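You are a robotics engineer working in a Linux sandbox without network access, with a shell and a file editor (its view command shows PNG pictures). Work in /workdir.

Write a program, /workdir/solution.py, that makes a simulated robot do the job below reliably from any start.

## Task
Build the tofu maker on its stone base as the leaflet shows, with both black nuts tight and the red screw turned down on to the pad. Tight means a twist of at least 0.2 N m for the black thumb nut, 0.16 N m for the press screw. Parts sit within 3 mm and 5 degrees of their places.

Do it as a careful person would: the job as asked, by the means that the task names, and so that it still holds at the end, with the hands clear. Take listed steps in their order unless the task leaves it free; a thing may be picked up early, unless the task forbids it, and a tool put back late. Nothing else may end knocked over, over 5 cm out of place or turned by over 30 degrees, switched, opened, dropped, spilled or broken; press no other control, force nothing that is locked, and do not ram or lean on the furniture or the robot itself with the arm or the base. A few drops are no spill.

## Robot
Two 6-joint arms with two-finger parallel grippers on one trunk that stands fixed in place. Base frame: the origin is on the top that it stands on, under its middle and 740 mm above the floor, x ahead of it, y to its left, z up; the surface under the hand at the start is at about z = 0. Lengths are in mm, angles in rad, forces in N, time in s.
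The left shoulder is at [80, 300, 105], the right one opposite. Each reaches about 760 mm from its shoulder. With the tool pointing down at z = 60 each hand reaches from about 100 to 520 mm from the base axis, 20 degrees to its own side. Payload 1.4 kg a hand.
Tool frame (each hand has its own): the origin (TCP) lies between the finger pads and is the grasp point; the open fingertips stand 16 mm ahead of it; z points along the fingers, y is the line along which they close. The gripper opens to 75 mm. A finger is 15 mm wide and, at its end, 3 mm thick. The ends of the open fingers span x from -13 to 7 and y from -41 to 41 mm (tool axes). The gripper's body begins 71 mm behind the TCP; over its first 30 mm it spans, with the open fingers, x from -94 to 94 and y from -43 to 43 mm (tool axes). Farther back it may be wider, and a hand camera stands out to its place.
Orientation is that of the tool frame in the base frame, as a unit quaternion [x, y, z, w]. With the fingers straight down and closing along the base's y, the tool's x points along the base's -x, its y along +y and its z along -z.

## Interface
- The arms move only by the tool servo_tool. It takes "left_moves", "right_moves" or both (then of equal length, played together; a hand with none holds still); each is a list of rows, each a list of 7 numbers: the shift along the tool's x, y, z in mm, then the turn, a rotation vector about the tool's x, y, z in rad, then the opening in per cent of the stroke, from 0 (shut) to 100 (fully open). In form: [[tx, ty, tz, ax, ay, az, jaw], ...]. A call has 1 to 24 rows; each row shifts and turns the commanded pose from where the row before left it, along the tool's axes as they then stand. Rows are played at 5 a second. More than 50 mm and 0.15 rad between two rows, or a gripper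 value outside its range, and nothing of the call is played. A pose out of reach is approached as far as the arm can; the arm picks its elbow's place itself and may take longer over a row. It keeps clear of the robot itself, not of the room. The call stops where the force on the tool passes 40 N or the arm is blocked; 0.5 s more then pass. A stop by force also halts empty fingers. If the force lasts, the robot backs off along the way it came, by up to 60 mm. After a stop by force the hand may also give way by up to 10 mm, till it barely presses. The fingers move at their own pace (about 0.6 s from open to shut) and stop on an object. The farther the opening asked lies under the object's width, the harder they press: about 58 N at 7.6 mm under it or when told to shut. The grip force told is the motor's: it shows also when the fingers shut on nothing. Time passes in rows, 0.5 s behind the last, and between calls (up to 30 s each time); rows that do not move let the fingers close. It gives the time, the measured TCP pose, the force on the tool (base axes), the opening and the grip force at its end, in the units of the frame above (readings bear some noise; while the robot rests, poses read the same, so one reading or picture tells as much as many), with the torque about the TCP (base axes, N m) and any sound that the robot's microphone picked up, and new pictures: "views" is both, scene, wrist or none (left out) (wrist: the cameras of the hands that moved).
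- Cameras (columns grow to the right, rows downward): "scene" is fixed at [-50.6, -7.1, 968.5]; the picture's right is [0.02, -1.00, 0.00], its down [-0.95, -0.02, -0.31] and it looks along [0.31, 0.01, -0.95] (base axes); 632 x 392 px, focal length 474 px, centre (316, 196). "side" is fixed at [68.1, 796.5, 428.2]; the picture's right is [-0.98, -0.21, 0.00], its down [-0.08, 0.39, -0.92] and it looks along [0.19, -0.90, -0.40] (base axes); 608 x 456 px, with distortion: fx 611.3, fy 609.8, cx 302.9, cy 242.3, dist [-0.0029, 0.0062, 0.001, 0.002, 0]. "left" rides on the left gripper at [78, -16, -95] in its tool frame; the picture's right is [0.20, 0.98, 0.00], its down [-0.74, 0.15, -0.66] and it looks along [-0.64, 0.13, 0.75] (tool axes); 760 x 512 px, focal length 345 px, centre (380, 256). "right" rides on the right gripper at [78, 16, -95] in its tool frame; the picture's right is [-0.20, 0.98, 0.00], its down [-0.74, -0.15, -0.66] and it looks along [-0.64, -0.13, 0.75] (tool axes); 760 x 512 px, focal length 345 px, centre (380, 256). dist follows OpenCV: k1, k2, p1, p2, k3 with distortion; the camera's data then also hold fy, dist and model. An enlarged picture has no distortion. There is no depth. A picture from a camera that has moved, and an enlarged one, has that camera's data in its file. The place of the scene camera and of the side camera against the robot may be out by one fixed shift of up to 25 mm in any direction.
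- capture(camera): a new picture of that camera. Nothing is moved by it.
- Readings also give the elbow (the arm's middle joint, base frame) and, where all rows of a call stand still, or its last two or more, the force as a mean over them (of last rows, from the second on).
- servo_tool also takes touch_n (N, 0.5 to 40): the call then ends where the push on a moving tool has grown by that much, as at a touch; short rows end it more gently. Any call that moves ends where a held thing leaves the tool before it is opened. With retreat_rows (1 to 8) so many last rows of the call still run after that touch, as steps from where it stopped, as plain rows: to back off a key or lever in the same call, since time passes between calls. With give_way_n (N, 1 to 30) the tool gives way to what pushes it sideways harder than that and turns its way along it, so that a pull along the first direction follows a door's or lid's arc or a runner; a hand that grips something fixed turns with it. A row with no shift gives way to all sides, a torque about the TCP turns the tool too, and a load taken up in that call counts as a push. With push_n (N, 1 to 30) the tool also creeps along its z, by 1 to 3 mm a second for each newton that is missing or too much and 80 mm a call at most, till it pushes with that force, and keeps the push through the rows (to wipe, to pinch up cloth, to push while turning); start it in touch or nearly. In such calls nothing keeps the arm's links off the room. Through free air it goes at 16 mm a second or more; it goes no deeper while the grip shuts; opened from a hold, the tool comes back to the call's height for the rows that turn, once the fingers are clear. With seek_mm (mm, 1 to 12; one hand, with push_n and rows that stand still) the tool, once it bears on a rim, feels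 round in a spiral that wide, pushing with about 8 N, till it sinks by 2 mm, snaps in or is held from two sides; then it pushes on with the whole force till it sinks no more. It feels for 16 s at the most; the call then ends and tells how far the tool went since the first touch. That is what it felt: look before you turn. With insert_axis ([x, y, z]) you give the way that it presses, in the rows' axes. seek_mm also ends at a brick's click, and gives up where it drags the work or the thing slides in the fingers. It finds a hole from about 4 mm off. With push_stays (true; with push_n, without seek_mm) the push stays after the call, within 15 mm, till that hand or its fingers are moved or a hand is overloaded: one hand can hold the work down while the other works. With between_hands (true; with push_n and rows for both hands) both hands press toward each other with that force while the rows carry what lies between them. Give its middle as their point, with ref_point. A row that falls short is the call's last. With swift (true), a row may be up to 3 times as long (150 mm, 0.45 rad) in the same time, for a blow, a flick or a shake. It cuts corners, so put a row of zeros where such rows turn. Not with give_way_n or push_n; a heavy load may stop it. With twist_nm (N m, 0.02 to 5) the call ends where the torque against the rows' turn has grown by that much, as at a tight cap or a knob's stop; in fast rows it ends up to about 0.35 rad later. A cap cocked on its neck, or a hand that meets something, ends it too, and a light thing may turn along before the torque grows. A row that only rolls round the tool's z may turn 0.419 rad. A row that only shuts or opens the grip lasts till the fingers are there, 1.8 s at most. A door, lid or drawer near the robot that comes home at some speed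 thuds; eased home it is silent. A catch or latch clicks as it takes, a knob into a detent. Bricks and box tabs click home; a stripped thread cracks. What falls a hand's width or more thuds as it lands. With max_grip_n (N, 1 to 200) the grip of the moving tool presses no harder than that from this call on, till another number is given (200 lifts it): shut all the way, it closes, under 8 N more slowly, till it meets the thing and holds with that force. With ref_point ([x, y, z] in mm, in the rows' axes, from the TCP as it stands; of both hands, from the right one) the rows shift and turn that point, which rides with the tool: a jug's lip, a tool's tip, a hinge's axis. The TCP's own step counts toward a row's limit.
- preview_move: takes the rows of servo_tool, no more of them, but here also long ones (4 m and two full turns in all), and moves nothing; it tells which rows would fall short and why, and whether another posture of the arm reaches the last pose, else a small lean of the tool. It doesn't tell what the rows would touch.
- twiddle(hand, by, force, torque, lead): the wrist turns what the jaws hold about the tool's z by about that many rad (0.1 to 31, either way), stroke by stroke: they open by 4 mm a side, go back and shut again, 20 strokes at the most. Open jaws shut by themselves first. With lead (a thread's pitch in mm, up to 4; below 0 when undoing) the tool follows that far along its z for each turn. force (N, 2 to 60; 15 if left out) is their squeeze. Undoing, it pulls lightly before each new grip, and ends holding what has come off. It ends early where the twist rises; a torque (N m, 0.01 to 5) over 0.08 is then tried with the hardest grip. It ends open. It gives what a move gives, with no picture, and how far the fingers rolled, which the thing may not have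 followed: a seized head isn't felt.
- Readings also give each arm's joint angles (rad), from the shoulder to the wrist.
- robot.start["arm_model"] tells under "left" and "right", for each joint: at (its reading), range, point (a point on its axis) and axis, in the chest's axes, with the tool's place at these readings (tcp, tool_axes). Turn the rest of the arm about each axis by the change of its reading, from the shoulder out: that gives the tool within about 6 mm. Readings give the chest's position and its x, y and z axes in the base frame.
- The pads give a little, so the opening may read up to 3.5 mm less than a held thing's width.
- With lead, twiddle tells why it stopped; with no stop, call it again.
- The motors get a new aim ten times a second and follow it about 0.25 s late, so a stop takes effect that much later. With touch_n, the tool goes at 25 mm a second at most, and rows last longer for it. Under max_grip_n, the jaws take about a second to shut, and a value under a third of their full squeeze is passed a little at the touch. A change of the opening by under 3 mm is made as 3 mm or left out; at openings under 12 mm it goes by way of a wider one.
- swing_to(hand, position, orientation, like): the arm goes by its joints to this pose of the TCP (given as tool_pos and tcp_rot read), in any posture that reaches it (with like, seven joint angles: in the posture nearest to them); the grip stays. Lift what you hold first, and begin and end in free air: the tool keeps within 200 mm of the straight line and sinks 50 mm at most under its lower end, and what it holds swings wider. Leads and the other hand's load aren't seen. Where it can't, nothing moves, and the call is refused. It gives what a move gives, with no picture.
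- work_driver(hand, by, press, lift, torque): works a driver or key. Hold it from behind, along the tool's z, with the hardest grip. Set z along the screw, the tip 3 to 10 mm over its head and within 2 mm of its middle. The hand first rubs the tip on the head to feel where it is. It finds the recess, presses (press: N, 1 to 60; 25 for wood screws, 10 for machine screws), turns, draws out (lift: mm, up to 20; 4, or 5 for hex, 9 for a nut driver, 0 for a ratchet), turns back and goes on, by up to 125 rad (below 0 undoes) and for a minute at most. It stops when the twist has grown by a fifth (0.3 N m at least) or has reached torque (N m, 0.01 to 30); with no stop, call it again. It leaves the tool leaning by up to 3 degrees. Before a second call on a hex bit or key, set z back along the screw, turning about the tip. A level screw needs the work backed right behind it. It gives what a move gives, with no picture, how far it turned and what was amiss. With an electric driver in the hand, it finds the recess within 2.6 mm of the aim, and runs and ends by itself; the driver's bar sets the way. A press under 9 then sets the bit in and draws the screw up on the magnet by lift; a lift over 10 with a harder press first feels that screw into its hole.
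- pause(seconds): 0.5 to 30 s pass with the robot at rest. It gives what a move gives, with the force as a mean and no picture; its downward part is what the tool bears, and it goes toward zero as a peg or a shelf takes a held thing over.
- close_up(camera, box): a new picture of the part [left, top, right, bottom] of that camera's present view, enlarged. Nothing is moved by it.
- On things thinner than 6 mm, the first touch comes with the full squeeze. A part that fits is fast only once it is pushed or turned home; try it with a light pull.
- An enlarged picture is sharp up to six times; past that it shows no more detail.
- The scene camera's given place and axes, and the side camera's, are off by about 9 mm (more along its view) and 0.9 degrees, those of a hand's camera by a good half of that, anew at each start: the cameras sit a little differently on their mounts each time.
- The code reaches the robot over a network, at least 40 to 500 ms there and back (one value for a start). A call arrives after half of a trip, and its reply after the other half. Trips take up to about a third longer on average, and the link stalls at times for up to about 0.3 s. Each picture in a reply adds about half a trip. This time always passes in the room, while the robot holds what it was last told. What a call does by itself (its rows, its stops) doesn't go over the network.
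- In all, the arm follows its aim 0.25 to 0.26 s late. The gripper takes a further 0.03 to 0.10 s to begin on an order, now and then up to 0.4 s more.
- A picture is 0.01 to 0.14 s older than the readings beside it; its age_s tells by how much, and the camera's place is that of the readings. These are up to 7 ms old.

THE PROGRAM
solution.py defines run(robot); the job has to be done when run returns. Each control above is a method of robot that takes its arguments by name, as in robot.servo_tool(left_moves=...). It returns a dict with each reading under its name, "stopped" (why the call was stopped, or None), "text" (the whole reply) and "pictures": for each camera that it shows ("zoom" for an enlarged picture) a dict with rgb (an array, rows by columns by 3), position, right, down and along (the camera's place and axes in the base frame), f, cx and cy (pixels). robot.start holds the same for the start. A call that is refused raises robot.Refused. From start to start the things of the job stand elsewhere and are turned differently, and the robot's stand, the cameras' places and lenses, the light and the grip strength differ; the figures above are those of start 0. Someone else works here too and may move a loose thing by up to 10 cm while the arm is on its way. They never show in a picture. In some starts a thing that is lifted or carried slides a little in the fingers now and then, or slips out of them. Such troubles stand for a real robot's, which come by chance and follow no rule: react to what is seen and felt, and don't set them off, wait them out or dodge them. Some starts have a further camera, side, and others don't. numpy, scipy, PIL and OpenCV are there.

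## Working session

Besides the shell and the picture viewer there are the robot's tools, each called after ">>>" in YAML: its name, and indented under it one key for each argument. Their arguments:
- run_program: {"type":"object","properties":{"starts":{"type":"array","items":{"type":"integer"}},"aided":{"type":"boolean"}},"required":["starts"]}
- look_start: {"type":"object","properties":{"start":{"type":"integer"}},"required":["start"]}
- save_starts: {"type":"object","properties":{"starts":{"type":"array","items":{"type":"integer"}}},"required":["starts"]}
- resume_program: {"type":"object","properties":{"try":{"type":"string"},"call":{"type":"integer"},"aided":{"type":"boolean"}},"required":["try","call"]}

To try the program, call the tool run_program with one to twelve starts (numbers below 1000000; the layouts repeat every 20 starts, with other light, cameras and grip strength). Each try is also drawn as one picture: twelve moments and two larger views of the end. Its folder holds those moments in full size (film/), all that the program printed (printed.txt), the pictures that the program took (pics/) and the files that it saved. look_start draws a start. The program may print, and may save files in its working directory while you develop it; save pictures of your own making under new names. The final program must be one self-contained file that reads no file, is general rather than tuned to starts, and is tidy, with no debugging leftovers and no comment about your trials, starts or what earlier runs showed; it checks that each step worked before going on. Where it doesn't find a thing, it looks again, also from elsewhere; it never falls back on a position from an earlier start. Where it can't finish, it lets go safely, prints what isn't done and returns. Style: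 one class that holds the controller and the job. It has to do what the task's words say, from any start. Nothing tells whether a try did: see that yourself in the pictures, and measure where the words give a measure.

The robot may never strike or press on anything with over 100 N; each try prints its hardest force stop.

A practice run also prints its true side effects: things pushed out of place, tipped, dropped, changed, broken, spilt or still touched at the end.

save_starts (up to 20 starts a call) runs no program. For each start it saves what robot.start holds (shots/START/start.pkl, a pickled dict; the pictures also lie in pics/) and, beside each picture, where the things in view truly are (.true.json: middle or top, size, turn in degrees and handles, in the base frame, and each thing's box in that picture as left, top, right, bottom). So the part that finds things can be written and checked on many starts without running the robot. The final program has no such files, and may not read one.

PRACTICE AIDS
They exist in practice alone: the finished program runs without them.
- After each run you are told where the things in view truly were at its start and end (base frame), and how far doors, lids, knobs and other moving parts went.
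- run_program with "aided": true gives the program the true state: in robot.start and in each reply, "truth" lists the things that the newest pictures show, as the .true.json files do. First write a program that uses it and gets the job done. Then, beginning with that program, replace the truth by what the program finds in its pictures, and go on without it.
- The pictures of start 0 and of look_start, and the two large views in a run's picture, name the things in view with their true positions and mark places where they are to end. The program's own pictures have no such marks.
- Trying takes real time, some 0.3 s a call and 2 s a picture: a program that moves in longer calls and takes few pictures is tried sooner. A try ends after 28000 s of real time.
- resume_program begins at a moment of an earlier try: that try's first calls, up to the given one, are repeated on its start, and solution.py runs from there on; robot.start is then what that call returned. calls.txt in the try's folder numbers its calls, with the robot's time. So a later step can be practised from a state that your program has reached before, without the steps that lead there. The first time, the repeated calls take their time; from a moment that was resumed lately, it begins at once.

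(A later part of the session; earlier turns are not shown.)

```bash
cd /workdir && cat src/d_fit.py src/e_arm.py
```

```text
# ---------------------------------------------------------------- fitting shapes to pictures

def new_frame(local, parent=None, shape=None, margin=0.0):
    """A rigid frame; its shape hides what lies within the margin (mm) round it."""
    return SimpleNamespace(local=local, parent=parent, shape=shape, margin=margin)


def chain(frame):
    return [] if frame is None else chain(frame.parent) + [frame]


def world(frame):
    return frame.local if frame.parent is None else world(frame.parent) @ frame.local


def camera_pose(picture):
    axes = np.c_[picture["right"], picture["down"], picture["along"]]
    return pose(picture["position"], Rotation.from_matrix(axes).as_matrix())


def new_view(picture, frame):
    rgb = np.ascontiguousarray(picture["rgb"])
    f, cx, cy = picture["f"], picture["cx"] - 0.5, picture["cy"] - 0.5
    if "dist" in picture:
        lens = np.array([[f, 0, cx], [0, picture.get("fy", f), cy], [0, 0, 1]])
        rgb = cv2.undistort(rgb, lens, np.array(picture["dist"], float), None,
                            np.array([[f, 0, cx], [0, f, cy], [0, 0, 1]]))
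    smooth = cv2.GaussianBlur(rgb.astype(np.float32), (0, 0), 0.6)
    slopes = [cv2.Scharr(smooth, cv2.CV_32F, *way, scale=1 / 32) for way in ((1, 0), (0, 1))]
    return SimpleNamespace(rgb=rgb, smooth=smooth, slopes=slopes, f=f, centre=np.array([cx, cy]),
                           size=np.array(rgb.shape[1::-1]), frame=frame)


def project(view, points):
    """The pixels of points that are given in the camera's frame."""
    return view.centre + view.f * points[..., :2] / np.maximum(points[..., 2:], 1.0)


def pixels_of(view, points):
    return project(view, apply(inverse(world(view.frame)), points))


def sample(image, pixels):
    flat = pixels.reshape(len(pixels), -1, 2).astype(np.float32)
    values = cv2.remap(image, flat, None, cv2.INTER_LINEAR, borderMode=cv2.BORDER_REPLICATE)
    return values.reshape(pixels.shape[:-1] + image.shape[2:])


def hidden(points, eye, blockers, own=None):
    """Which of the points (world frame) lie behind a solid as seen from the eye."""
    out = np.zeros(len(points), bool)
    for body in blockers:
        back = inverse(world(body))
        start = apply(back, points)
        ray = apply(back, eye) - start
        squared = dot(ray, ray)
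        grown = -0.3 if body is own else body.margin - 0.3
        for planes, (centre, size) in zip(body.shape.solids, body.shape.balls):
            nearest = start + ray * np.clip(dot(centre - start, ray) / squared, 0, 1)[:, None] - centre
            near = np.flatnonzero(~out & (dot(nearest, nearest) < (size + 2 * abs(grown)) ** 2))
            if len(near):
                height = start[near] @ planes[:, :3].T + planes[:, 3] - grown
                rate = ray[near] @ planes[:, :3].T
                crossing = -height / np.where(np.abs(rate) < 1e-9, 1e-9, rate)
                enters = np.where(rate <= -1e-9, crossing, 0).max(1)
                leaves = np.where(rate > -1e-9, crossing, 1).min(1)
                out[near] = np.maximum(enters, 0) < np.minimum(leaves, 1)
    return out


def outline(view, body, blockers):
    """The edge pieces of a body that a view should show, and how they lie in it."""
    s = body.shape
    T, camera = world(body), world(view.frame)
    toward = unit(apply(inverse(T), camera[:3, 3]) - s.point)
    front_a, front_b = dot(s.face_a, toward), dot(s.face_b, toward)
    middle = unit(s.face_a + s.face_b)
    across = unit(cross(s.tangent, toward))
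    tube = s.kind == TUBE
    crease = ~tube & (front_a > 0) & (front_b > 0)
    limb = tube | (s.kind == CONVEX) & ((front_a > 0) != (front_b > 0))
    across *= np.where(tube, middle[:, 0], np.where(dot(across, middle) < 0, -1, 1))[:, None]
    inset = np.where(tube, 0, s.radius / (1 + dot(s.face_a, s.face_b)))[:, None] * (s.face_a + s.face_b)
    local = s.point - inset + s.radius[:, None] * np.where(crease[:, None], middle, across)
    to_camera = inverse(camera) @ T
    points = apply(to_camera, local)
    pixel = project(view, points)
    run = project(view, points + s.tangent @ to_camera[:3, :3].T * 0.1) - pixel
    length = np.linalg.norm(run, axis=1) * 10 * s.length
    keep = np.flatnonzero((crease | limb) & (points[:, 2] > 15) & (length > 0.5)
                          & (pixel > 3).all(1) & (pixel < view.size - 4).all(1))
    surface = np.where(tube[:, None], local, s.point)
    keep = keep[~hidden(apply(T, surface[keep]), camera[:3, 3], blockers, body)]
    along = unit(run[keep])
    normal = along[:, ::-1] * [1, -1]
    outward = project(view, points[keep] + across[keep] @ to_camera[:3, :3].T * 0.1) - pixel[keep]
    normal *= np.where(dot(normal, outward) < 0, -1, 1)[:, None]
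    blur_mm = np.where(crease, 0.15 + 0.5 * s.radius, 0.12)[keep]
    return SimpleNamespace(view=view, body=body, index=keep, local=local[keep], pixel=pixel[keep], along=along,
                           normal=normal, length=length[keep], limb=limb[keep],
                           sigma=np.hypot(0.3, blur_mm * view.f / points[keep, 2]),
                           weight=(s.weight * np.where(crease, 0.5, 1) * np.minimum(length / 5, 1))[keep])


def find_edges(seen, reach):
    """Adds to each piece the strongest image edges within reach along its normal."""
    steps = np.arange(-reach - 1, reach + 2, dtype=float)
    sideways = np.array([-0.36, -0.12, 0.12, 0.36]) * np.minimum(seen.length, 14)[:, None]
    spots = (seen.pixel[:, None, None] + steps[:, None, None] * seen.normal[:, None, None]
             + sideways[:, None, :, None] * seen.along[:, None, None])
    gx, gy = (sample(slope, spots).mean(2) for slope in seen.view.slopes)
    level = sample(seen.view.smooth, spots[:, :, 1]).mean(2)
    nx, ny = seen.normal[:, 0, None, None], seen.normal[:, 1, None, None]
    rise, drift = gx * nx + gy * ny, gx * ny - gy * nx
    slope = np.sqrt(dot(rise, rise))
    strength = np.sqrt(np.maximum(slope ** 2 - 3 * dot(drift, drift), 0)) / (level + 40)
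    before, here, after = slope[:, :-2], slope[:, 1:-1], slope[:, 2:]
    strength = np.where((here > before) & (here >= after), strength[:, 1:-1], 0)
    offset = steps[1:-1] + np.clip(0.5 * (before - after) / np.minimum(before + after - 2 * here, -1e-6), -0.5, 0.5)
    best = np.argsort(-strength, axis=1)[:, :6]
    strength = np.take_along_axis(strength, best, 1)
    seen.offset = np.take_along_axis(offset, best, 1)
    seen.strength = strength ** 2 / (strength ** 2 + 0.07 ** 2) * (strength > 0.02)


def sensitivity(seen, frames, way=None):
    """How far each piece moves along its normal, or another way (px), for small motions of the frames."""
    way = seen.normal if way is None else np.broadcast_to(way, seen.normal.shape)
    camera = world(seen.view.frame)
    points = apply(world(seen.body), seen.local)
    local = apply(inverse(camera), points)
    pull = np.c_[way, -dot(way, local[:, :2]) / local[:, 2]] * (seen.view.f / local[:, 2:])
    pull = pull @ camera[:3, :3].T
    rows = np.zeros((len(points), 6 * len(frames)))
    body_chain, camera_chain = ({id(f) for f in chain(end)} for end in (seen.body, seen.view.frame))
    for i, frame in enumerate(frames):
        sign = (id(frame) in body_chain) - (id(frame) in camera_chain)
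        if sign:
            T = world(frame)
            rows[:, 6 * i:6 * i + 3] = sign * pull @ T[:3, :3]
            rows[:, 6 * i + 3:6 * i + 6] = sign * cross(points - T[:3, 3], pull) @ T[:3, :3]
    return rows


def look_for(views, bodies, blockers, reach):
    found = [outline(view, body, blockers) for view in views for body in bodies]
    found = [seen for seen in found if len(seen.index)]
    for seen in found:
        find_edges(seen, reach)
    return found


def support(found):
    """How much of the expected edge length lies on image edges: (share, amount)."""
    hits = total = 0.0
    for seen in found:
        close = np.exp(-0.5 * (seen.offset / (seen.sigma[:, None] + 0.5)) ** 2)
        hits += seen.weight @ (np.sqrt(seen.strength) * close).max(1)
        total += seen.weight.sum()
    return hits / max(total, 1e-6), hits


def fit(views, bodies, blockers, frames, prior, widest=10.0, homes=None):
    """Moves the frames so that the bodies' edges meet the pictures' edges; gives their new covariance."""
    homes = homes or [frame.local for frame in frames]
    hessian = prior_weight = np.linalg.inv(prior)
    play = None
    while play is None or play > 0.3:
        found = [seen for seen in (outline(view, body, blockers) for view in views for body in bodies) if len(seen.index)]
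        if not found:
            break
        rows = np.vstack([sensitivity(seen, frames) for seen in found])
        leeway = 1 + 2 * np.sqrt(dot(rows @ prior, rows))
        play = min(widest, np.percentile(leeway, 95)) if play is None else play * (0.7 if play > 3 else 0.5)
        for seen in found:
            find_edges(seen, int(2.5 * play) + 3)
        offset, strength, sigma, weight = (np.concatenate([getattr(seen, key) for seen in found])
                                           for key in ("offset", "strength", "sigma", "weight"))
        home = np.concatenate([between(frame.local, start) for frame, start in zip(frames, homes)])
        step, leeway = np.zeros(rows.shape[1]), np.minimum(leeway, play)
        for shrink in (1.0, 1.0, 0.85, 0.85, 0.7, 0.6):
            width = np.hypot(sigma + 0.2, leeway * shrink)[:, None]
            odds = strength * np.exp(-0.5 * ((offset - (rows @ step)[:, None]) / width) ** 2)
            total = odds.sum(1) + 1e-9
            trust = 0.15 * weight * total / (total + 0.1) / (sigma ** 2 + (0.25 * leeway) ** 2)
            hessian = rows.T @ (rows * trust[:, None]) + prior_weight
            step = np.linalg.solve(hessian, rows.T @ (trust * dot(odds, offset) / total) + prior_weight @ home)
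        for i, frame in enumerate(frames):
            frame.local = nudged(frame.local, step[6 * i:6 * i + 6])
    return np.linalg.inv(hessian)


def edge_distances(view):
    """For each of eight directions, how far each pixel lies from an image edge whose normal has that direction."""
    if not hasattr(view, "distances"):
        gx, gy = view.slopes
        channel = np.argmax(gx ** 2 + gy ** 2, axis=2)[..., None]
        gain = 1000 / (view.smooth.mean(2) + 40)
        gx, gy = (np.take_along_axis(slope, channel, 2)[..., 0] * gain for slope in (gx, gy))
        edges = cv2.Canny(gx.astype(np.int16), gy.astype(np.int16), 18, 40, L2gradient=True) > 0
        angle = np.arctan2(gy, gx)
        masks = [edges & (np.abs(wrap(angle - k * np.pi / 8, np.pi)) < 0.3) for k in range(8)]
        view.distances = np.array([cv2.distanceTransform((~mask).astype(np.uint8), cv2.DIST_L2, 3) for mask in masks])
    return view.distances


def likely_steps(view, bodies, blockers, frames, prior, draws, count=4):
    """A few motions of the frames, drawn from the prior and bred on, that bring the bodies' edges near image edges."""
    found = [seen for seen in (outline(view, body, blockers) for body in bodies) if len(seen.index)]
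    if not found:
        return []
    root = np.linalg.cholesky(prior)
    weight = np.concatenate([seen.weight / np.sqrt(seen.weight.sum()) for seen in found])
    chosen = draws.choice(len(weight), 300, p=weight / weight.sum())
    pixel, normal = (np.vstack([getattr(seen, key) for seen in found])[chosen] for key in ("pixel", "normal"))
    rates = [np.vstack([sensitivity(seen, frames, way) for seen in found])[chosen] @ root for way in np.eye(2)]
    direction = np.round(np.arctan2(normal[:, 1], normal[:, 0]) / (np.pi / 8)).astype(int) % 8
    flock = draws.normal(size=(4000, len(prior)))
    for width, jitter in ((8, 0.35), (5, 0.2), (3.5, 0.1), (2.5, 0.05), (2, 0)):
        nearness = np.exp(-edge_distances(view) / width)
        nearness -= np.array([cv2.blur(layer, (61, 61)) for layer in nearness])
        u, v = (np.clip(pixel[:, k] + flock @ rates[k].T + 0.5, 0, view.size[k] - 1).astype(int) for k in (0, 1))
        flock = flock[np.argsort(0.0005 * dot(flock, flock) - nearness[direction, v, u].mean(1))[:60]]
        if jitter:
            flock = np.repeat(flock, 40, axis=0) + jitter * draws.normal(size=(2400, len(prior)))
    picks = []
    for draw in flock:
        if len(picks) < count and all(np.hypot(*(rate @ (draw - other) for rate in rates)).mean() > 4 for other in picks):
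            picks.append(draw)
    return [root @ draw for draw in picks]


# ---------------------------------------------------------------- arm kinematics

JOINTS = [0, 1, 3, 4, 5, 6]
STROKE = 75.0
STIFFNESS = np.array([80, 80, 80, 40, 10, 10]) * 1000.0  # N mm a rad

# The terms of an arm's error: for each joint an offset, a backlash, a sag and a passing play, then how the tool and
# the arm's foot are set off. The readings are taken to be right about the TCP's place at the start.
OFFSET, BACKLASH, SAG, PLAY, TOOL, FOOT = (slice(6 * i, 6 * i + 6) for i in range(6))
ERROR_SIGMA = np.array([[0.6, 0.5, 0.6, 3.2, 2.0, 2.8], [0.08, 0.03, 0.03, 0.04, 0.08, 0.05],
                        [0.01, 0.3, 0.5, 0.6, 0.6, 0.1], [0.07, 0.06, 0.07, 0.1, 0.1, 0.1],
                        [40, 30, 40, 0.3, 0.3, 0.3], [50, 50, 50, 0.25, 0.25, 0.1]]).ravel() * DEG
ERROR_DRIFT = np.repeat([0.03, 0, 0.1, 0, 0.1, 0.3], 6) * ERROR_SIGMA


def new_linkage(start, hand):
    model = start["arm_model"][hand]
    chest = pose(start["chest position"], Rotation.from_matrix(np.array(start["chest axes"]).T).as_matrix())
    tool = pose(model["tcp"], Rotation.from_matrix(np.array(model["tool_axes"]).T).as_matrix())
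    return SimpleNamespace(at=np.array(model["at"])[JOINTS], range=np.array(model["range"])[JOINTS],
                           point=apply(chest, np.array(model["point"])[JOINTS]), tool=chest @ tool,
                           axis=unit(np.array(model["axis"])[JOINTS] @ chest[:3, :3].T))


def forward(linkage, angles):
    """The tool's pose, and a point and the direction of each joint's axis."""
    T, points, axes = np.eye(4), [], []
    for point, axis, change in zip(linkage.point, linkage.axis, angles - linkage.at):
        points.append(T[:3, :3] @ point + T[:3, 3])
        axes.append(T[:3, :3] @ axis)
        R = turn(axis * change)
        T = T @ pose(point - R @ point, R)
    return T @ linkage.tool, np.array(points), np.array(axes)


def gap(A, B):
    """The shift and the turn, along the base's axes, that lead from A to B."""
    return np.r_[B[:3, 3] - A[:3, 3], turn_vector(B[:3, :3] @ A[:3, :3].T)]


def jacobian(T, points, axes):
    return np.vstack([cross(axes, T[:3, 3] - points).T, axes.T])


def solve_joints(linkage, goal, angles):
    """The joint angles nearest to the given ones that reach the goal, or None."""
    scale = np.array([1, 1, 1, 200, 200, 200])
    for _ in range(25):
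        T, points, axes = forward(linkage, angles)
        miss = gap(T, goal) * scale
        if np.abs(miss).max() < 0.01:
            return angles
        J = jacobian(T, points, axes) * scale[:, None]
        step = np.linalg.solve(J.T @ J + 10 * np.eye(6), J.T @ miss)
        angles = angles + step * min(1, 0.5 / np.abs(step).max())
    return None


def hand_pose(place, heading, lean=0.0):
    """Fingers down, the hand camera looking toward the heading, the fingers leaning that way (both in rad)."""
    return pose(place, turn(Z * heading) @ turn(-Y * lean) @ np.diag([-1.0, 1, -1]))


def read_pose(reply, hand):
    return pose(reply[hand + "_tool_pos"], Rotation.from_quat(reply[hand + "_tcp_rot"]).as_matrix())


def read_joints(reply, hand):
    return np.array(reply[hand + "_joint angles"])[JOINTS]


def new_arm(start, hand):
    """Angles are as read, way is each joint's last direction, and a joint rests within band of its aim less droop."""
    tool = new_frame(read_pose(start, hand))
    error = np.zeros(len(ERROR_SIGMA))
    error[BACKLASH] = np.array([-0.1, 0, 0, -0.02, -0.07, -0.02]) * DEG
    return SimpleNamespace(
        hand=hand, linkage=new_linkage(start, hand), tool=tool, command=tool.local, error=error, foot=np.eye(4),
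        camera=new_frame(inverse(tool.local) @ camera_pose(start["pictures"][hand]), tool),
        fingers=[new_frame(np.eye(4), tool, FINGERS[side], 1.5) for side in (1, -1)],
        palm=new_frame(np.eye(4), tool, PALM, 2.0), lens=new_frame(np.eye(4), tool, LENSES[hand]),
        angles=read_joints(start, hand), way=np.zeros(6), droop=np.zeros(6), band=np.full(6, 0.45 * DEG),
        jaw=STROKE, opening=STROKE, force=np.zeros(3), torque=np.zeros(3), held=None)


def error_terms(arm, angles, way):
    """The matrix that turns an arm's error terms into joint angle errors."""
    T, points, axes = forward(arm.linkage, angles)
    load = dot(cross(apply(T, (-44, 0, -90)) - points, -Z), axes) / 300
    return np.hstack([np.eye(6), np.diag(way), np.diag(load), np.eye(6), np.zeros((6, 12))])


def foot_error(arm):
    """The motion, in the base frame, by which the whole arm is set off."""
    R = turn(arm.error[FOOT][3:])
    home, bent = (forward(arm.linkage, arm.linkage.at + way * arm.error[OFFSET])[0][:3, 3] for way in (0, 1))
    return pose(home + arm.error[FOOT][:3] - R @ bent, R)


def set_error(arm, error):
    arm.error = error
    arm.foot = foot_error(arm)
    arm.tool.local = true_pose(arm, arm.angles, arm.way)


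def true_pose(arm, angles, way=np.zeros(6)):
    """Where the tool truly is at these readings."""
    bent = forward(arm.linkage, angles + error_terms(arm, angles, way) @ arm.error)[0]
    return nudged(arm.foot @ bent, arm.error[TOOL])


def error_effect(arm):
    """How the tool's true pose, along its own axes, changes with the arm's error terms."""
    terms = error_terms(arm, arm.angles, arm.way)
    now, home = forward(arm.linkage, arm.angles + terms @ arm.error), forward(arm.linkage, arm.linkage.at + arm.error[OFFSET])
    effect = jacobian(*now) @ terms
    effect[:3, OFFSET] -= jacobian(*home)[:3]
    effect[:, FOOT] = np.eye(6)
    effect[:3, FOOT][:, 3:] = cross(np.eye(3), now[0][:3, 3] - home[0][:3, 3]).T
    effect = np.kron(np.eye(2), arm.tool.local[:3, :3].T) @ effect
    effect[:, TOOL] = np.eye(6)
    return effect


def angles_for(arm, goal, near=None, margin=1.5 * DEG):
    """The readings at which the tool is truly at the goal, or None if that is out of the joints' range."""
    if near is None:
        offset = goal[:3, 3] - arm.linkage.point[0]
        bearing = np.arctan2(offset[1], offset[0])
        twist = wrap(np.arctan2(-goal[1, 0], -goal[0, 0]) - bearing)
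        senses = np.sign(arm.linkage.axis[[0, 5], 2])
        near = np.array([bearing * senses[0], 0.4, 1.5, 1.0, np.pi / 2, twist * senses[1]])
    angles = solve_joints(arm.linkage, inverse(arm.foot) @ goal @ inverse(nudged(np.eye(4), arm.error[TOOL])), near)
    if angles is None:
        return None
    angles = angles - error_terms(arm, angles - arm.error[OFFSET], np.zeros(6)) @ arm.error
    return angles if joint_room(arm, angles) > margin else None


def joint_room(arm, angles):
    return min((angles - arm.linkage.range[:, 0]).min(), (arm.linkage.range[:, 1] - angles).min())


def path_through(arm, poses, near):
    """The readings for each of a row of poses, or None if one is out of reach."""
    path = [near]
    for goal in poses:
        path.append(angles_for(arm, goal, path[-1]))
        if path[-1] is None:
            return None


def straight(start, goal, step=15.0, angle=0.1):
    """Poses along the straight way to the goal, at most a step and an angle apart."""
    way = gap(start, goal)
    count = int(max(np.linalg.norm(way[:3]) / step, np.linalg.norm(way[3:]) / angle)) + 1
    return [pose(start[:3, 3] + way[:3] * s, turn(way[3:] * s) @ start[:3, :3]) for s in np.arange(1, count + 1) / count]


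def nearest_on(poses, place):
    """The pose along a row of poses that is nearest to a given one."""
    fine = poses[:1] + [step for a, b in zip(poses, poses[1:]) for step in straight(a, b, 0.5, 0.004)]
    return min(fine, key=lambda step: np.linalg.norm(gap(step, place) * (1, 1, 1, 200, 200, 200)))


def paced(arm, path, pace):
    """The path at one entry a row: pace mm a row at the most, easing in and out."""
    poses = [forward(arm.linkage, angles)[0] for angles in path]
    steps = np.array([gap(a, b) for a, b in zip(poses, poses[1:])])
    rows = np.maximum(np.linalg.norm(steps[:, :3], axis=1) / pace, np.linalg.norm(steps[:, 3:], axis=1) / 0.12)
    run = np.r_[0, np.cumsum(rows + 1e-6)]
    rates = np.ones(int(np.ceil(run[-1])) + (2 if run[-1] > 1.5 else 0))
    if len(rates) > 3:
        rates[0], rates[-2:] = 0.45, (0.6, 0.25)
    marks = np.cumsum(rates) / rates.sum() * run[-1]
    return np.column_stack([np.interp(marks, run, column) for column in np.asarray(path).T])


def strain(arm, point, force, torque=(0, 0, 0)):
    """How far the joints' aims must lie beyond the joints for the hand to press with a force (N) and a torque (N mm)."""
    _, points, axes = forward(arm.linkage, arm.angles)
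    return dot(cross(point - points, force) + torque, axes) / STIFFNESS


def aims_for(arm, path):
    """The joint aims that make the joints follow the path in spite of friction and backlash."""
    aim = solve_joints(arm.linkage, arm.command, arm.angles)
    lag = np.clip(aim - arm.angles - arm.droop, -2 * arm.band, 2 * arm.band)
    before, way, aims = arm.angles + arm.error[BACKLASH] * arm.way, arm.way.copy(), []
    for angles in path:
        step = angles - before
        moving = np.abs(step) > 0.02 * DEG
        way = np.where(moving, np.sign(step), way)
        firm = np.clip(0.7 + np.abs(angles - arm.angles) / (2 * DEG), 0, 1) * arm.band
        lag = np.where(moving, way * np.where(firm < arm.band, np.maximum(lag * way, firm), firm), lag)
        before = np.where(moving, angles, before)
        aims.append(angles - arm.error[BACKLASH] * way + arm.droop + lag)
    return aims
```

```bash
cd /workdir && cat src/f_find.py src/g_core.py
```

```text
# ---------------------------------------------------------------- finding things in a picture
# A picture is redrawn from straight above at the height of a part's top, where that top has one known outline.

CELL_MM = 1.5


def rays_to(view, pixels, height):
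    """Where the rays through pixels meet a level."""
    camera = world(view.frame)
    rays = np.c_[(pixels - view.centre) / view.f, np.ones(len(pixels))] @ camera[:3, :3].T
    return camera[:3, 3] + rays * ((height - camera[2, 3]) / rays[:, 2:])


def from_above(view, height, low, high):
    """The picture on a grid at one level, rows along x, and the cells that it shows sharply enough."""
    x, y = np.meshgrid(*(np.arange(low[k], high[k], CELL_MM) for k in (0, 1)), indexing="ij")
    camera = world(view.frame)
    points = apply(inverse(camera), np.dstack([x, y, np.full_like(x, height)]))
    pixel = project(view, points)
    grain = points[..., 2] / view.f * np.linalg.norm(points, axis=2) / max(camera[2, 3] - height, 1)
    shown = (points[..., 2] > 30) & (pixel > 1).all(2) & (pixel < view.size - 2).all(2) & (grain < 4)
    image = sample(view.smooth, pixel)
    fine = np.clip(2 * (1 - grain / CELL_MM) - 0.6, 0, 1)[..., None]
    if fine[shown].any():
        image += fine * (sample(cv2.GaussianBlur(view.smooth, (0, 0), 1.2), pixel) - image)
    return image.astype(np.float32), shown


def tints(image):
    """Colours as logarithms: red against green, blue against green, and green."""
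    red, green, blue = np.moveaxis(np.log(image + 8.0), -1, 0)
    return np.stack([red - green, blue - green, green], -1)


def table_tint(view):
    """The commonest colour among the plain spots of the table's level."""
    image, shown = from_above(view, 0, (40, -340), (480, 440))
    tint = tints(image)
    plain = tint[shown & (np.abs(tint - cv2.blur(tint, (15, 15))).max(2) < 0.04) & (tint[..., 2] > 4)][::7]
    if len(plain) < 100:
        return None
    guesses = plain[::len(plain) // 50]
    near = np.abs(plain[None, :, :2] - guesses[:, None, :2]).max(2) < 0.04
    return np.median(plain[near[near.sum(1).argmax()]], axis=0)


def looks(level, length, width, period, *colours):
    """A part's top: its height and size, the turn that it looks the same after, and its colours. Each colour is a
    range of tints, as they differ from the table's."""
    return SimpleNamespace(level=level, size=np.array([length, width]), period=period * DEG, colours=np.array(colours))


LIGHT_WOOD = ((0.08, 0.24), (-0.27, -0.10), (-0.3, 0.4))
GLARE = ((-0.05, 0.10), (-0.45, 0.20), (0.2, 0.7))
BARE = looks(0, 0, 0, 0, ((-0.03, 0.03), (-0.03, 0.03), (-0.7, 0.3)))
TOPS = {"base": looks(32, 250, 130, 180, ((0.02, 0.08), (0.06, 0.12), (-0.5, 0.0))),
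        "beam": looks(20, 246, 30, 180, ((0.24, 0.44), (-0.22, -0.02), (-0.9, -0.2))),
        "board": looks(32, 148, 22, 180, LIGHT_WOOD),
        "plate": looks(12, 108, 60, 180, ((-0.04, 0.09), (0.01, 0.2), (0.1, 0.7))),
        "long wall": looks(60, 170, 12, 180, LIGHT_WOOD),
        "short wall": looks(60, 120, 12, 180, ((0.24, 0.34), (-0.33, -0.18), (-0.5, 0.2))),
        "screw": looks(70, 36, 36, 60, ((0.45, 1.3), (-0.15, 0.12), (-1.3, 0.1))),
        "pad": looks(16, 22, 22, 0, ((0.1, 0.34), (-0.7, -0.4), (-0.8, 0.4)), GLARE),
        "nut": looks(16, 22, 22, 0, ((0.0, 0.12), (0.0, 0.12), (-1.3, -0.25)))}


def likeness(tint, top):
    """How much each tint is like a top's colours, from 0 to 1."""
    low, high = top.colours[..., 0], top.colours[..., 1]
    excess = np.maximum(np.maximum(low - tint[..., None, :], tint[..., None, :] - high), 0) / (0.035, 0.035, 0.1)
    return np.exp(-0.5 * dot(excess, excess)).max(-1)


def edge_layers(image):
    """For each of eight directions, how clear an edge with that normal lies near each cell."""
    gx, gy = (cv2.Scharr(image, cv2.CV_32F, *way, scale=1 / 32) for way in ((0, 1), (1, 0)))
    channel = np.argmax(gx ** 2 + gy ** 2, axis=2)[..., None]
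    gx, gy = (np.take_along_axis(slope, channel, 2)[..., 0] / (image.mean(2) + 40) for slope in (gx, gy))
    strength, angle = 1 - 1 / (1 + (gx ** 2 + gy ** 2) / 0.04 ** 2), np.arctan2(gy, gx)
    layers = [strength * np.maximum(np.cos(2 * angle - k * np.pi / 4), 0) ** 4 for k in range(8)]
    layers = [cv2.blur(cv2.dilate(layer.astype(np.float32), np.ones((3, 3))), (2, 2)) for layer in layers]
    return np.array([layer - 0.6 * cv2.blur(layer, (21, 21)) for layer in layers])


def top_marks(kind):
    """Points on a top's outline with their normals' angles and weights, points inside it, and points round it."""
    shape, top = SHAPES[kind], TOPS[kind]
    on_top = (np.abs(shape.point[:, 2] - top.level) < 0.1) & (np.abs(shape.tangent[:, 2]) < 0.1) & (shape.length > 2)
    points, angles = shape.point[on_top, :2], np.arctan2(shape.tangent[on_top, 0], -shape.tangent[on_top, 1])
    bins = np.round(angles / (np.pi / 4)).astype(int) % 4
    weights = np.bincount(bins)[bins] ** -0.7
    chosen = np.searchsorted(np.cumsum(weights), (np.arange(48) + 0.5) / 48 * weights.sum())
    inside = np.array([(x, y) for x in np.linspace(-0.42, 0.42, 8) for y in (-0.2, 0.2)]) * top.size
    ring = np.c_[np.cos(np.arange(16) * np.pi / 8), np.sin(np.arange(16) * np.pi / 8)]
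    return points[chosen], angles[chosen], inside, ring / np.abs(ring).max(1, keepdims=True) * (top.size / 2 + 12)


def top_guesses(view, table, kind, foot, low, high):
    """The places within a region where a picture looks like a part that stands at the height foot, best first."""
    top = TOPS[kind]
    rim = int(np.hypot(*(top.size / 2 + 14)) / CELL_MM) + 2
    origin = np.asarray(low) - rim * CELL_MM
    image, shown = from_above(view, foot + top.level, origin, np.asarray(high) + rim * CELL_MM)
    tint = tints(image) - table
    alike, bare = (likeness(tint, look).astype(np.float32) * shown for look in (top, BARE))
    window = int(max(top.size[1], 24) * 0.8 / CELL_MM)
    fill = cv2.blur(alike, (window, window))[rim:-rim:2, rim:-rim:2]
    cells = np.argwhere(fill > 0.2)
    cells = cells[np.argsort(-fill[fill > 0.2])[:int(3e5 / top.size[0] ** 0.8)]] * 2 + rim
    if not len(cells):
        return []
    stride = np.array([shown.shape[1], 1])
    layers, flat = edge_layers(image) * shown, (cells @ stride)[:, None]
    points, angles, inside, around = top_marks(kind)
    yaws = np.arange(0, top.period + 1e-6, 7 / top.size[0] + 0.03 * (top.size[0] < 50))
    scores = []
    for yaw in yaws:
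        at_edge, at_inside, at_around = (np.round(marks @ turn(Z * yaw)[:2, :2].T / CELL_MM).astype(int) @ stride
                                         for marks in (points, inside, around))
        at_edge += np.round((angles + yaw) / (np.pi / 8)).astype(int) % 8 * shown.size
        scores.append(layers.take(flat + at_edge).mean(1) + 0.5 * alike.take(flat + at_inside).mean(1)
                      + 0.3 * (bare - 0.5 * alike).take(flat + at_around).mean(1))
    best, score = yaws[np.argmax(scores, axis=0)], np.max(scores, axis=0)
    guesses = []
    while len(guesses) < 40 and score.max() > 0.5:
        k = score.argmax()
        guesses.append(flat_pose(*(origin + cells[k] * CELL_MM), foot, best[k]))
        score[np.abs(cells - cells[k]).max(1) * CELL_MM < 8] = 0
    return guesses


def top_colour(view, table, place, kind, blockers):
    """How much a part's top has its own colour in a picture, and how much of what lies round it is bare table."""
    shares = []
    for marks, look in zip(top_marks(kind)[2:], (TOPS[kind], BARE)):
        points = apply(place, np.c_[marks, np.full(len(marks), TOPS[kind].level + 1)])
        pixels = pixels_of(view, points)
        shown = (pixels > 0).all(1) & (pixels < view.size - 1).all(1) & ~hidden(points, world(view.frame)[:3, 3], blockers)
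        alike = likeness(tints(sample(view.smooth, pixels[:, None])[:, 0]) - table, look)
        shares.append(alike @ shown / max(shown.sum(), len(marks) / 2))
    return shares


# ---------------------------------------------------------------- the controller and the job

EVERY_WAY = range(0, 360, 15)


def holding(width, height, entry, spins=(0, 180), leans=(0, 10, 20), shifts=(0,), free_at=0, home=3.3, gape=14):
    """How a part is held and set in: its width, the TCP's height in it, how high over its place it first meets
    something, the turns that it looks the same after, the hand's leans and shifts along it, how high over its place it
    is let go, under what height nothing can hold it up any more, and how far the fingers open to let it go."""
    grips = [(0.05 * abs(lean - leans[0]) + 0.02 * abs(shift - shifts[0]), hand_pose((shift, 0, height), 0, lean * DEG))
             for lean in leans for shift in shifts]
    return SimpleNamespace(width=width, entry=entry, grips=grips, free_at=free_at, home=home, gape=gape,
                           spins=[flat_pose(0, 0, 0, spin * DEG) for spin in spins])


HOLDS = {"plate": holding(60, 20, 9, leans=(0, -10, -18, 10), shifts=(0, -12, -22)),
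         "long wall": holding(12, 53, 12),
         "short wall": holding(12, 58, 60, leans=(15, 22, 30), shifts=(0, -10), free_at=4, home=7.5, gape=6),
         "board": holding(22, 32, 12, home=5),
         "pad": holding(28, 20, 8, EVERY_WAY),
         "beam": holding(30, 20, 34, leans=(15, 22, 30, 37), shifts=(0, -30, 30, -60)),
         "nut": holding(25.5, 22, 14, EVERY_WAY, (30, 25, 20), (-5,), free_at=7, home=11),
         "screw": holding(39, 66, 34, range(0, 360, 60), (35, 30, 25, 20), (-3,), free_at=9.5, home=14)}

# A thread's pitch, the squeeze (N) that runs it down, and the twist (N m) that it is tightened to.
THREADS = {"nut": SimpleNamespace(pitch=1.25, squeeze=25, tight=0.35),
           "screw": SimpleNamespace(pitch=3.0, squeeze=12, tight=0.32)}

KIT = ["base", "beam", "board", "plate", "long wall", "long wall", "short wall", "short wall", "screw", "pad", "nut", "nut"]

# Where on the table parts are looked for, and the spots that the hands look at when one is not found.
WORKSPACE = ((60, -380), (560, 430))
LOOKOUTS = [(300, 320), (340, 140), (190, 140), (200, -40), (400, -60), (300, -250), (450, 130), (190, -180)]

# The share of a thing's edges that a picture must show: to go on believing in it, and to take it as found.
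SEEN, FOUND = 0.42, 0.56
MAST = new_frame(np.eye(4), None, hull_shape(box_corners((-55, -55, 0), (55, 55, 100)), box_corners((-80, -30, 0), (30, 30, 400))))
ON_TABLE = spread(0.15, 0.15, 0.02, 0.02, 0.02, 0.08)
IN_HAND = spread(0.4, 0.1, 0.4, 0.15, 0.6, 0.15)


class Trouble(Exception):
    """A step cannot be finished."""


class TofuBuilder:
    def __init__(self, robot):
        self.robot = robot
        self.cov = np.zeros((0, 0))
        self.draws = np.random.default_rng(0)
        self.things = []
        self.holders = []
        self.fences = []
        self.extent = np.zeros(3)
        self.arms = [new_arm(robot.start, hand) for hand in ("left", "right")]
        self.left, self.right = self.arms
        for arm in self.arms:
            self.enrol(arm, np.diag(ERROR_SIGMA ** 2))
        self.scene = new_frame(camera_pose(robot.start["pictures"]["scene"]))
        self.enrol(self.scene, spread(11, 11, 15, 0.7, 0.7, 0.7))
        self.note(robot.start)

    # ------------------------------------------------------------ what is believed
    # One Kalman filter holds the arms' errors, the scene camera's pose and the poses of all things.

    def enrol(self, owner, cov):
        owner.block = slice(len(self.cov), len(self.cov) + len(cov))
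        self.cov = block_diag(self.cov, cov)

    def loosen(self, owner, cov):
        self.cov[owner.block, owner.block] += cov

    def add_thing(self, kind, place, cov):
        thing = new_frame(place, None, SHAPES[kind], 0.5)
        thing.kind, thing.placed, thing.share, thing.misses, thing.fall, thing.checked = kind, False, 0.0, 0, None, False
        self.enrol(thing, cov)
        self.things.append(thing)
        return thing

    def named(self, kind, placed=None):
        return [thing for thing in self.things if thing.kind == kind and placed in (None, thing.placed)]

    def relocate(self, thing, place, cov, parent=None):
        """Starts a thing's estimate afresh."""
        thing.local, thing.parent = place, parent
        self.cov[thing.block, :] = self.cov[:, thing.block] = 0
        self.loosen(thing, cov)

    def note(self, reply):
        """Takes in the readings of a reply."""
        for arm in self.arms:
            read = read_joints(reply, arm.hand)
            angles = solve_joints(arm.linkage, read_pose(reply, arm.hand), read)
            angles = read if angles is None else angles
            change = angles - arm.angles
            arm.angles, arm.way = angles, np.clip(arm.way + change / (0.12 * DEG), -1, 1)
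            kept = np.ones(len(arm.error))
            kept[PLAY] = np.exp(-np.abs(change) / (2 * DEG) - 0.15 * (np.abs(change).max() > 1e-5))
            self.cov[arm.block, :] *= kept[:, None]
            self.cov[:, arm.block] *= kept
            self.loosen(arm, np.diag((1 - kept ** 2) * ERROR_SIGMA ** 2 + np.abs(change).max() * ERROR_DRIFT ** 2))
            set_error(arm, arm.error * kept)
            arm.opening = reply[arm.hand + "_opening"]
            arm.force, arm.torque = (np.array(reply[arm.hand + key]) for key in ("_wrist_force", "_ft_torque"))
            for finger, side in zip(arm.fingers, (1, -1)):
                finger.local = pose(Y * side * arm.opening / 2)

    def blockers(self):
        return self.things + [part for arm in self.arms for part in arm.fingers + [arm.palm]]

    def effect_on(self, frames):
        """How the frames' poses change with the filter's state."""
        effect = np.zeros((6 * len(frames), len(self.cov)))
        for i, frame in enumerate(frames):
            arm = next((arm for arm in self.arms if arm.tool is frame), None)
            effect[6 * i:6 * i + 6, (arm or frame).block] = error_effect(arm) if arm else np.eye(6)
        return effect

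    def match(self, views, bodies, eye, start, search=0.0, widest=10):
        """The best fit of bodies to views from a start; with search, also from that many sigmas off. Changes nothing."""
        frames, blockers = [eye] + bodies, self.blockers()
        homes = [frame.local for frame in frames]
        effect = self.effect_on(frames)
        prior = effect @ self.cov @ effect.T + 1e-10 * np.eye(len(effect))
        best = None
        others = likely_steps(views[0], bodies, blockers, frames, prior * search ** 2, self.draws) if search else []
        for start in [start] + others:
            for frame, home, step in zip(frames, homes, np.resize(start, (len(frames), 6))):
                frame.local = nudged(home, step)
            cov = fit(views, bodies, blockers, frames, prior, 4 if start.any() else widest, homes)
            shares, amounts = np.array([support(look_for(views, [body], blockers, 3)) for body in bodies]).T
            moved = np.concatenate([between(home, frame.local) for home, frame in zip(homes, frames)])
            merit = np.sqrt(amounts) @ np.maximum(shares - 0.3, 0) - 0.02 * moved @ np.linalg.solve(prior, moved)
            if best is None or merit > best.merit:
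                best = SimpleNamespace(merit=merit, shares=shares, amounts=amounts, moved=moved, cov=cov,
                                       prior=prior, effect=effect)
        for frame, home in zip(frames, homes):
            frame.local = home
        return best

    def observe(self, views, widest=10):
        """Fits the things to one camera's views and updates the belief; gives the things that are where expected."""
        blockers, eye = self.blockers(), views[0].frame.parent or views[0].frame
        lying = [thing for thing in self.things if thing.parent is None and thing.fall is None]
        bodies = [thing for thing in lying if sum(outline(view, thing, blockers).weight.sum() for view in views) > 4]
        for thing in lying:
            thing.share = 0.0
            self.loosen(thing, ON_TABLE)
        if not bodies:
            return []
        found = self.match(views, bodies, eye, np.zeros(6), 0, widest)
        unsure = np.sqrt(np.diag(found.prior)[3:6]).max() > 1 * DEG
        if unsure or np.average(found.shares, weights=found.amounts + 1e-6) < 0.55:
            found = self.match(views, bodies, eye, found.moved, 1.2 if unsure else 2.5)
        if eye is not self.scene and found.shares.max() > FOUND:
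            for body, share in zip(bodies, found.shares):
                body.misses = 0 if share > SEEN else body.misses + (share < 0.25)
        while True:
            for body, share in zip(bodies, found.shares):
                body.share = share
            if found.shares.min() >= SEEN:
                break
            keep = found.shares >= min(SEEN, found.shares.min() + 0.15)
            bodies = [body for body, kept in zip(bodies, keep) if kept]
            if not bodies:
                return []
            found = self.match(views, bodies, eye, found.moved.reshape(-1, 6)[np.r_[True, keep]])
        gain = np.linalg.solve(found.prior, found.effect @ self.cov).T
        self.cov += gain @ (found.cov - found.prior) @ gain.T
        self.cov = (self.cov + self.cov.T) / 2
        self.correct(gain @ found.moved)
        return bodies

    def trial_fit(self, view, thing, start, prior, widest=10):
        """How well a thing alone fits a view from a start, and where. Changes nothing."""
        home, thing.local = thing.local, start
        blockers = [body for body in self.blockers() if body is not thing] + [thing]
        cov = fit([view], [thing], blockers, [thing], prior, widest)
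        share, amount = support(look_for([view], [thing], blockers, 3))
        place, thing.local = thing.local, home
        return SimpleNamespace(share=share, amount=amount, place=place, cov=cov)

    def track(self, arm):
        """Fits what a hand holds to its newest picture; searches farther where it has slid in the fingers."""
        thing = arm.held
        best = self.trial_fit(arm.view, thing, thing.local, thing.slack + carried(IN_HAND, thing.local))
        if best.share < thing.usual - 0.07:
            prior = carried(spread(3, 0.5, 3, 1, 4, 1), thing.local)
            slides = [pose((x, 0, z), turn(Y * tip * DEG)) for x in (-7, 0, 7) for z in (-6, 0, 6, 12) for tip in (-10, 0, 10)]
            slid = max((self.trial_fit(arm.view, thing, slide @ thing.local, prior) for slide in slides), key=lambda t: t.share)
            best = slid if slid.share > max(best.share + 0.04, FOUND) else best
        if best.share >= SEEN:
            thing.local, thing.slack = best.place, best.cov
        thing.share = best.share
        thing.usual += 0.5 * (max(thing.share, 0.6) - thing.usual)

    def correct(self, step):
        for frame in self.things + [self.scene]:
            frame.local = nudged(frame.local, step[frame.block])
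        for arm in self.arms:
            set_error(arm, arm.error + step[arm.block])

    def calibrate(self, arm, pictures):
        """Finds how the hand camera sits on its mount, from the open fingers in its pictures."""
        views = [new_view(picture, arm.camera) for picture in pictures]
        mount, prior = arm.camera.local, spread(4, 4, 8, 0.35, 0.35, 0.35)
        trials = []
        for shift in [np.zeros(3)] + [way * axis for axis in np.diag([5.0, 5, 10]) for way in (1, -1)]:
            arm.camera.local = nudged(mount, np.r_[shift, 0, 0, 0])
            fit(views, arm.fingers, [], [arm.camera], prior, 12, [mount])
            trials.append((support(look_for(views, arm.fingers, [], 3))[0], arm.camera.local))
        share, arm.camera.local = max(trials, key=lambda trial: trial[0])
        return share

    # ------------------------------------------------------------ moving

    def play(self, arm, aims, rest=0, look=False, **options):
        """Sends joint aims to the robot as rows, then rest rows that stand still; tells whether the twist stopped it."""
        poses = [arm.command]
        for aim in aims:
            goal = arm.command if aim is None else forward(arm.linkage, aim)[0]
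            poses += straight(poses[-1], goal, 45.0, 0.145)
        poses += poses[-1:] * rest
        rows = [[*map(float, between(a, b)), float(100 * arm.jaw / STROKE)] for a, b in zip(poses, poses[1:])]
        for first in range(0, len(rows), 24):
            last = min(first + 24, len(rows))
            views = {"views": "wrist"} if look and last == len(rows) else {}
            reply = self.robot.servo_tool(**{arm.hand + "_moves": rows[first:last]}, **views, **options)
            arm.command = poses[last]
            self.note(reply)
            stopped = reply["stopped"] or ("out of reach" if "approached as far as" in reply["text"] else None)
            if stopped:
                arm.command = read_pose(reply, arm.hand)
                if "the measured one" not in reply["text"]:
                    arm.command = nearest_on(poses[first:last + 1], arm.command)
            if arm.held and ("left the tool" in reply["text"] or arm.opening < HOLDS[arm.held.kind].width - 6):
                raise Trouble("the %s slipped out of the %s hand" % (self.release(arm, 60).kind, arm.hand))
            if stopped and "twist_nm" in options and "torque" in stopped:
                return True
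            if stopped:
                raise Trouble("the %s arm was stopped: %s" % (arm.hand, stopped))
        if look:
            arm.view = new_view(reply["pictures"][arm.hand], arm.camera)
            if arm.held:
                self.track(arm)
            self.observe([arm.view])
        return False

    def release(self, arm, fall):
        """Notes that what a hand held is free, and may have fallen that far; gives the thing."""
        thing, arm.held = arm.held, None
        self.relocate(thing, world(thing), spread(3, 3, 3, 3, 3, 3))
        thing.fall = fall
        return thing

    def follow(self, arm, path, pace=30.0, look=False, free=True):
        """Moves along a path of joint readings. In free air, learns how far the joints rest from their aims."""
        start = arm.angles
        aims = aims_for(arm, paced(arm, path, pace))
        self.play(arm, aims, rest=1 if look else 0, look=look)
        if free:
            sure = (np.abs(arm.angles - start) > 0.4 * DEG) & (np.abs(path[-1] - path[-2]) > 0.05 * DEG)
            way = np.sign(path[-1] - path[-2])
            surprise = np.clip(np.where(sure, aims[-1] - arm.angles - arm.droop - arm.band * way, 0), -2 * DEG, 2 * DEG)
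            arm.droop += 0.4 * surprise
            arm.band = np.clip(arm.band + 0.12 * surprise * way, 0.15 * DEG, 0.9 * DEG)

    def glide(self, arm, goal, pace=20.0, **options):
        """Moves the tool straight to a true pose."""
        path = path_through(arm, straight(arm.tool.local, goal), arm.angles)
        if path is None:
            raise Trouble("a pose is out of the %s arm's reach" % arm.hand)
        self.follow(arm, path, pace, **options)

    def look(self, arm):
        self.play(arm, [], rest=1, look=True)

    def set_jaw(self, arm, opening, rest=1, **options):
        arm.jaw = opening
        self.play(arm, [], rest=1 + rest, **options)

    # ------------------------------------------------------------ keeping clear

    def clearance(self, arm, angles, opening, skip=None, load=None, limit=30.0, floor=-99.0):
        """How near hand, wrist and load come to anything, the arm's own foot and a floor included, up to the limit."""
        T = true_pose(arm, angles)
        parts = [(finger.shape, T @ pose(Y * side * opening / 2)) for finger, side in zip(arm.fingers, (1, -1))]
        parts += [(PALM, T), (arm.lens.shape, T)] + ([(load.shape, T @ load.local)] if load else [])
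        joints = apply(arm.foot, forward(arm.linkage, angles)[1])
        limbs = np.vstack([np.linspace(joints[2], joints[3], 7), joints[4:]])
        skins = [apply(place, shape.skin) for shape, place in parts]
        skin, foot = np.vstack(skins), joints[0] * (1, 1, 0)
        limit = min(limit, np.vstack(skins[2:])[:, 2].min(), skin[:, 2].min() - floor,
                    distance_to_line(skin, foot, foot + Z * joints[1, 2]) - 64, distance_to_line(skin, *joints[1:3]) - 50)
        for body in self.things + self.holders + self.fences + [MAST]:
            if body.parent is None and body is not skip:
                limit = distance_to(body.shape, apply(inverse(body.local), limbs), limit + 45) - 45
                for shape, place in parts:
                    limit = distance_between(body.shape, body.local, shape, place, limit)
        return limit

    def lifted(self, arm, place, height, near):
        """The readings with the tool straight above a pose, leaning outward no more than it has to."""
        outward = unit((place[:3, 3] - arm.linkage.point[0]) * (1, 1, 0))
        for margin in (min(3 * DEG, joint_room(arm, near) - 0.3 * DEG), 0.0):
            for lean in np.arange(0, 60, 4) * DEG:
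                goal = pose((*place[:2, 3], height), turn(cross(outward, Z) * lean) @ place[:3, :3])
                angles = angles_for(arm, goal, near, margin)
                if angles is not None:
                    return angles
        return None

    def rise(self, arm, angles, height):
        """The path straight up from a posture, or None."""
        place, path = true_pose(arm, angles), [angles]
        for level in np.arange(height, place[2, 3] + 5, -20.0)[::-1]:
            path.append(self.lifted(arm, place, level, path[-1]))
            if path[-1] is None:
                return None
        return path

    def lift(self, arm, by, look=False):
        path = self.rise(arm, arm.angles, arm.tool.local[2, 3] + by)
        if path is None:
            raise Trouble("the %s hand cannot rise" % arm.hand)
        self.follow(arm, np.array(path), 10, look)

    def floor(self):
        """The height that a hand keeps above on its way: that of the tallest thing that may stand unseen."""
        return 70.0 if self.named("base") else POST_TOP + 10

    def route(self, arm, goal, opening):
        """The three legs of a clear way to the goal readings: up, across and down, as low as can be."""
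        ends = [true_pose(arm, angles)[2, 3] for angles in (arm.angles, goal)]
        best = (-np.inf, None)
        for height in [0] + list(np.arange(max(ends), 340, 25.0)):
            up, down = self.rise(arm, arm.angles, height), self.rise(arm, goal, height)
            if up and down:
                count = int(np.abs(down[-1] - up[-1]).max() / (2.5 * DEG)) + 2
                across = list(np.linspace(up[-1], down[-1], count))
                least = 18.0
                for angles in across[::-1]:
                    least = self.clearance(arm, angles, opening, None, arm.held, least, self.floor())
                    if least < best[0] + 1:
                        break
                if least >= best[0] + 1:
                    best = (least, (up, across, down[::-1]))
                if least >= 17:
                    break
        if best[0] < 3:
            raise Trouble("the %s arm finds no clear way" % arm.hand)
        return best[1]

    def go(self, arm, goal, jaw=None, look=False):
        """Goes to a true pose by a clear way, setting the fingers once it has risen."""
        angles, jaw = angles_for(arm, goal), arm.jaw if jaw is None else jaw
        if angles is None:
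            raise Trouble("a pose is out of the %s arm's reach" % arm.hand)
        up, across, down = self.route(arm, angles, max(arm.opening, jaw))
        for leg, last in ((up, False), (across, len(down) < 2), (down, True)):
            if len(leg) > 1:
                self.follow(arm, np.array([arm.angles] + leg[1:]), 25.0 if arm.held else 35.0, look and last)
            arm.jaw = jaw

    def park(self, arm):
        side = 1 if arm is self.left else -1
        goal = hand_pose((290, side * 370, 225), side * 10 * DEG, 22 * DEG)
        if np.linalg.norm(goal[:3, 3] - arm.tool.local[:3, 3]) > 40:
            self.go(arm, goal)

    def travel(self, arm, goal, jaw=None):
        """Parks the other hand, goes to a true pose and looks."""
        self.park(self.right if arm is self.left else self.left)
        self.go(arm, goal, jaw, look=True)
```

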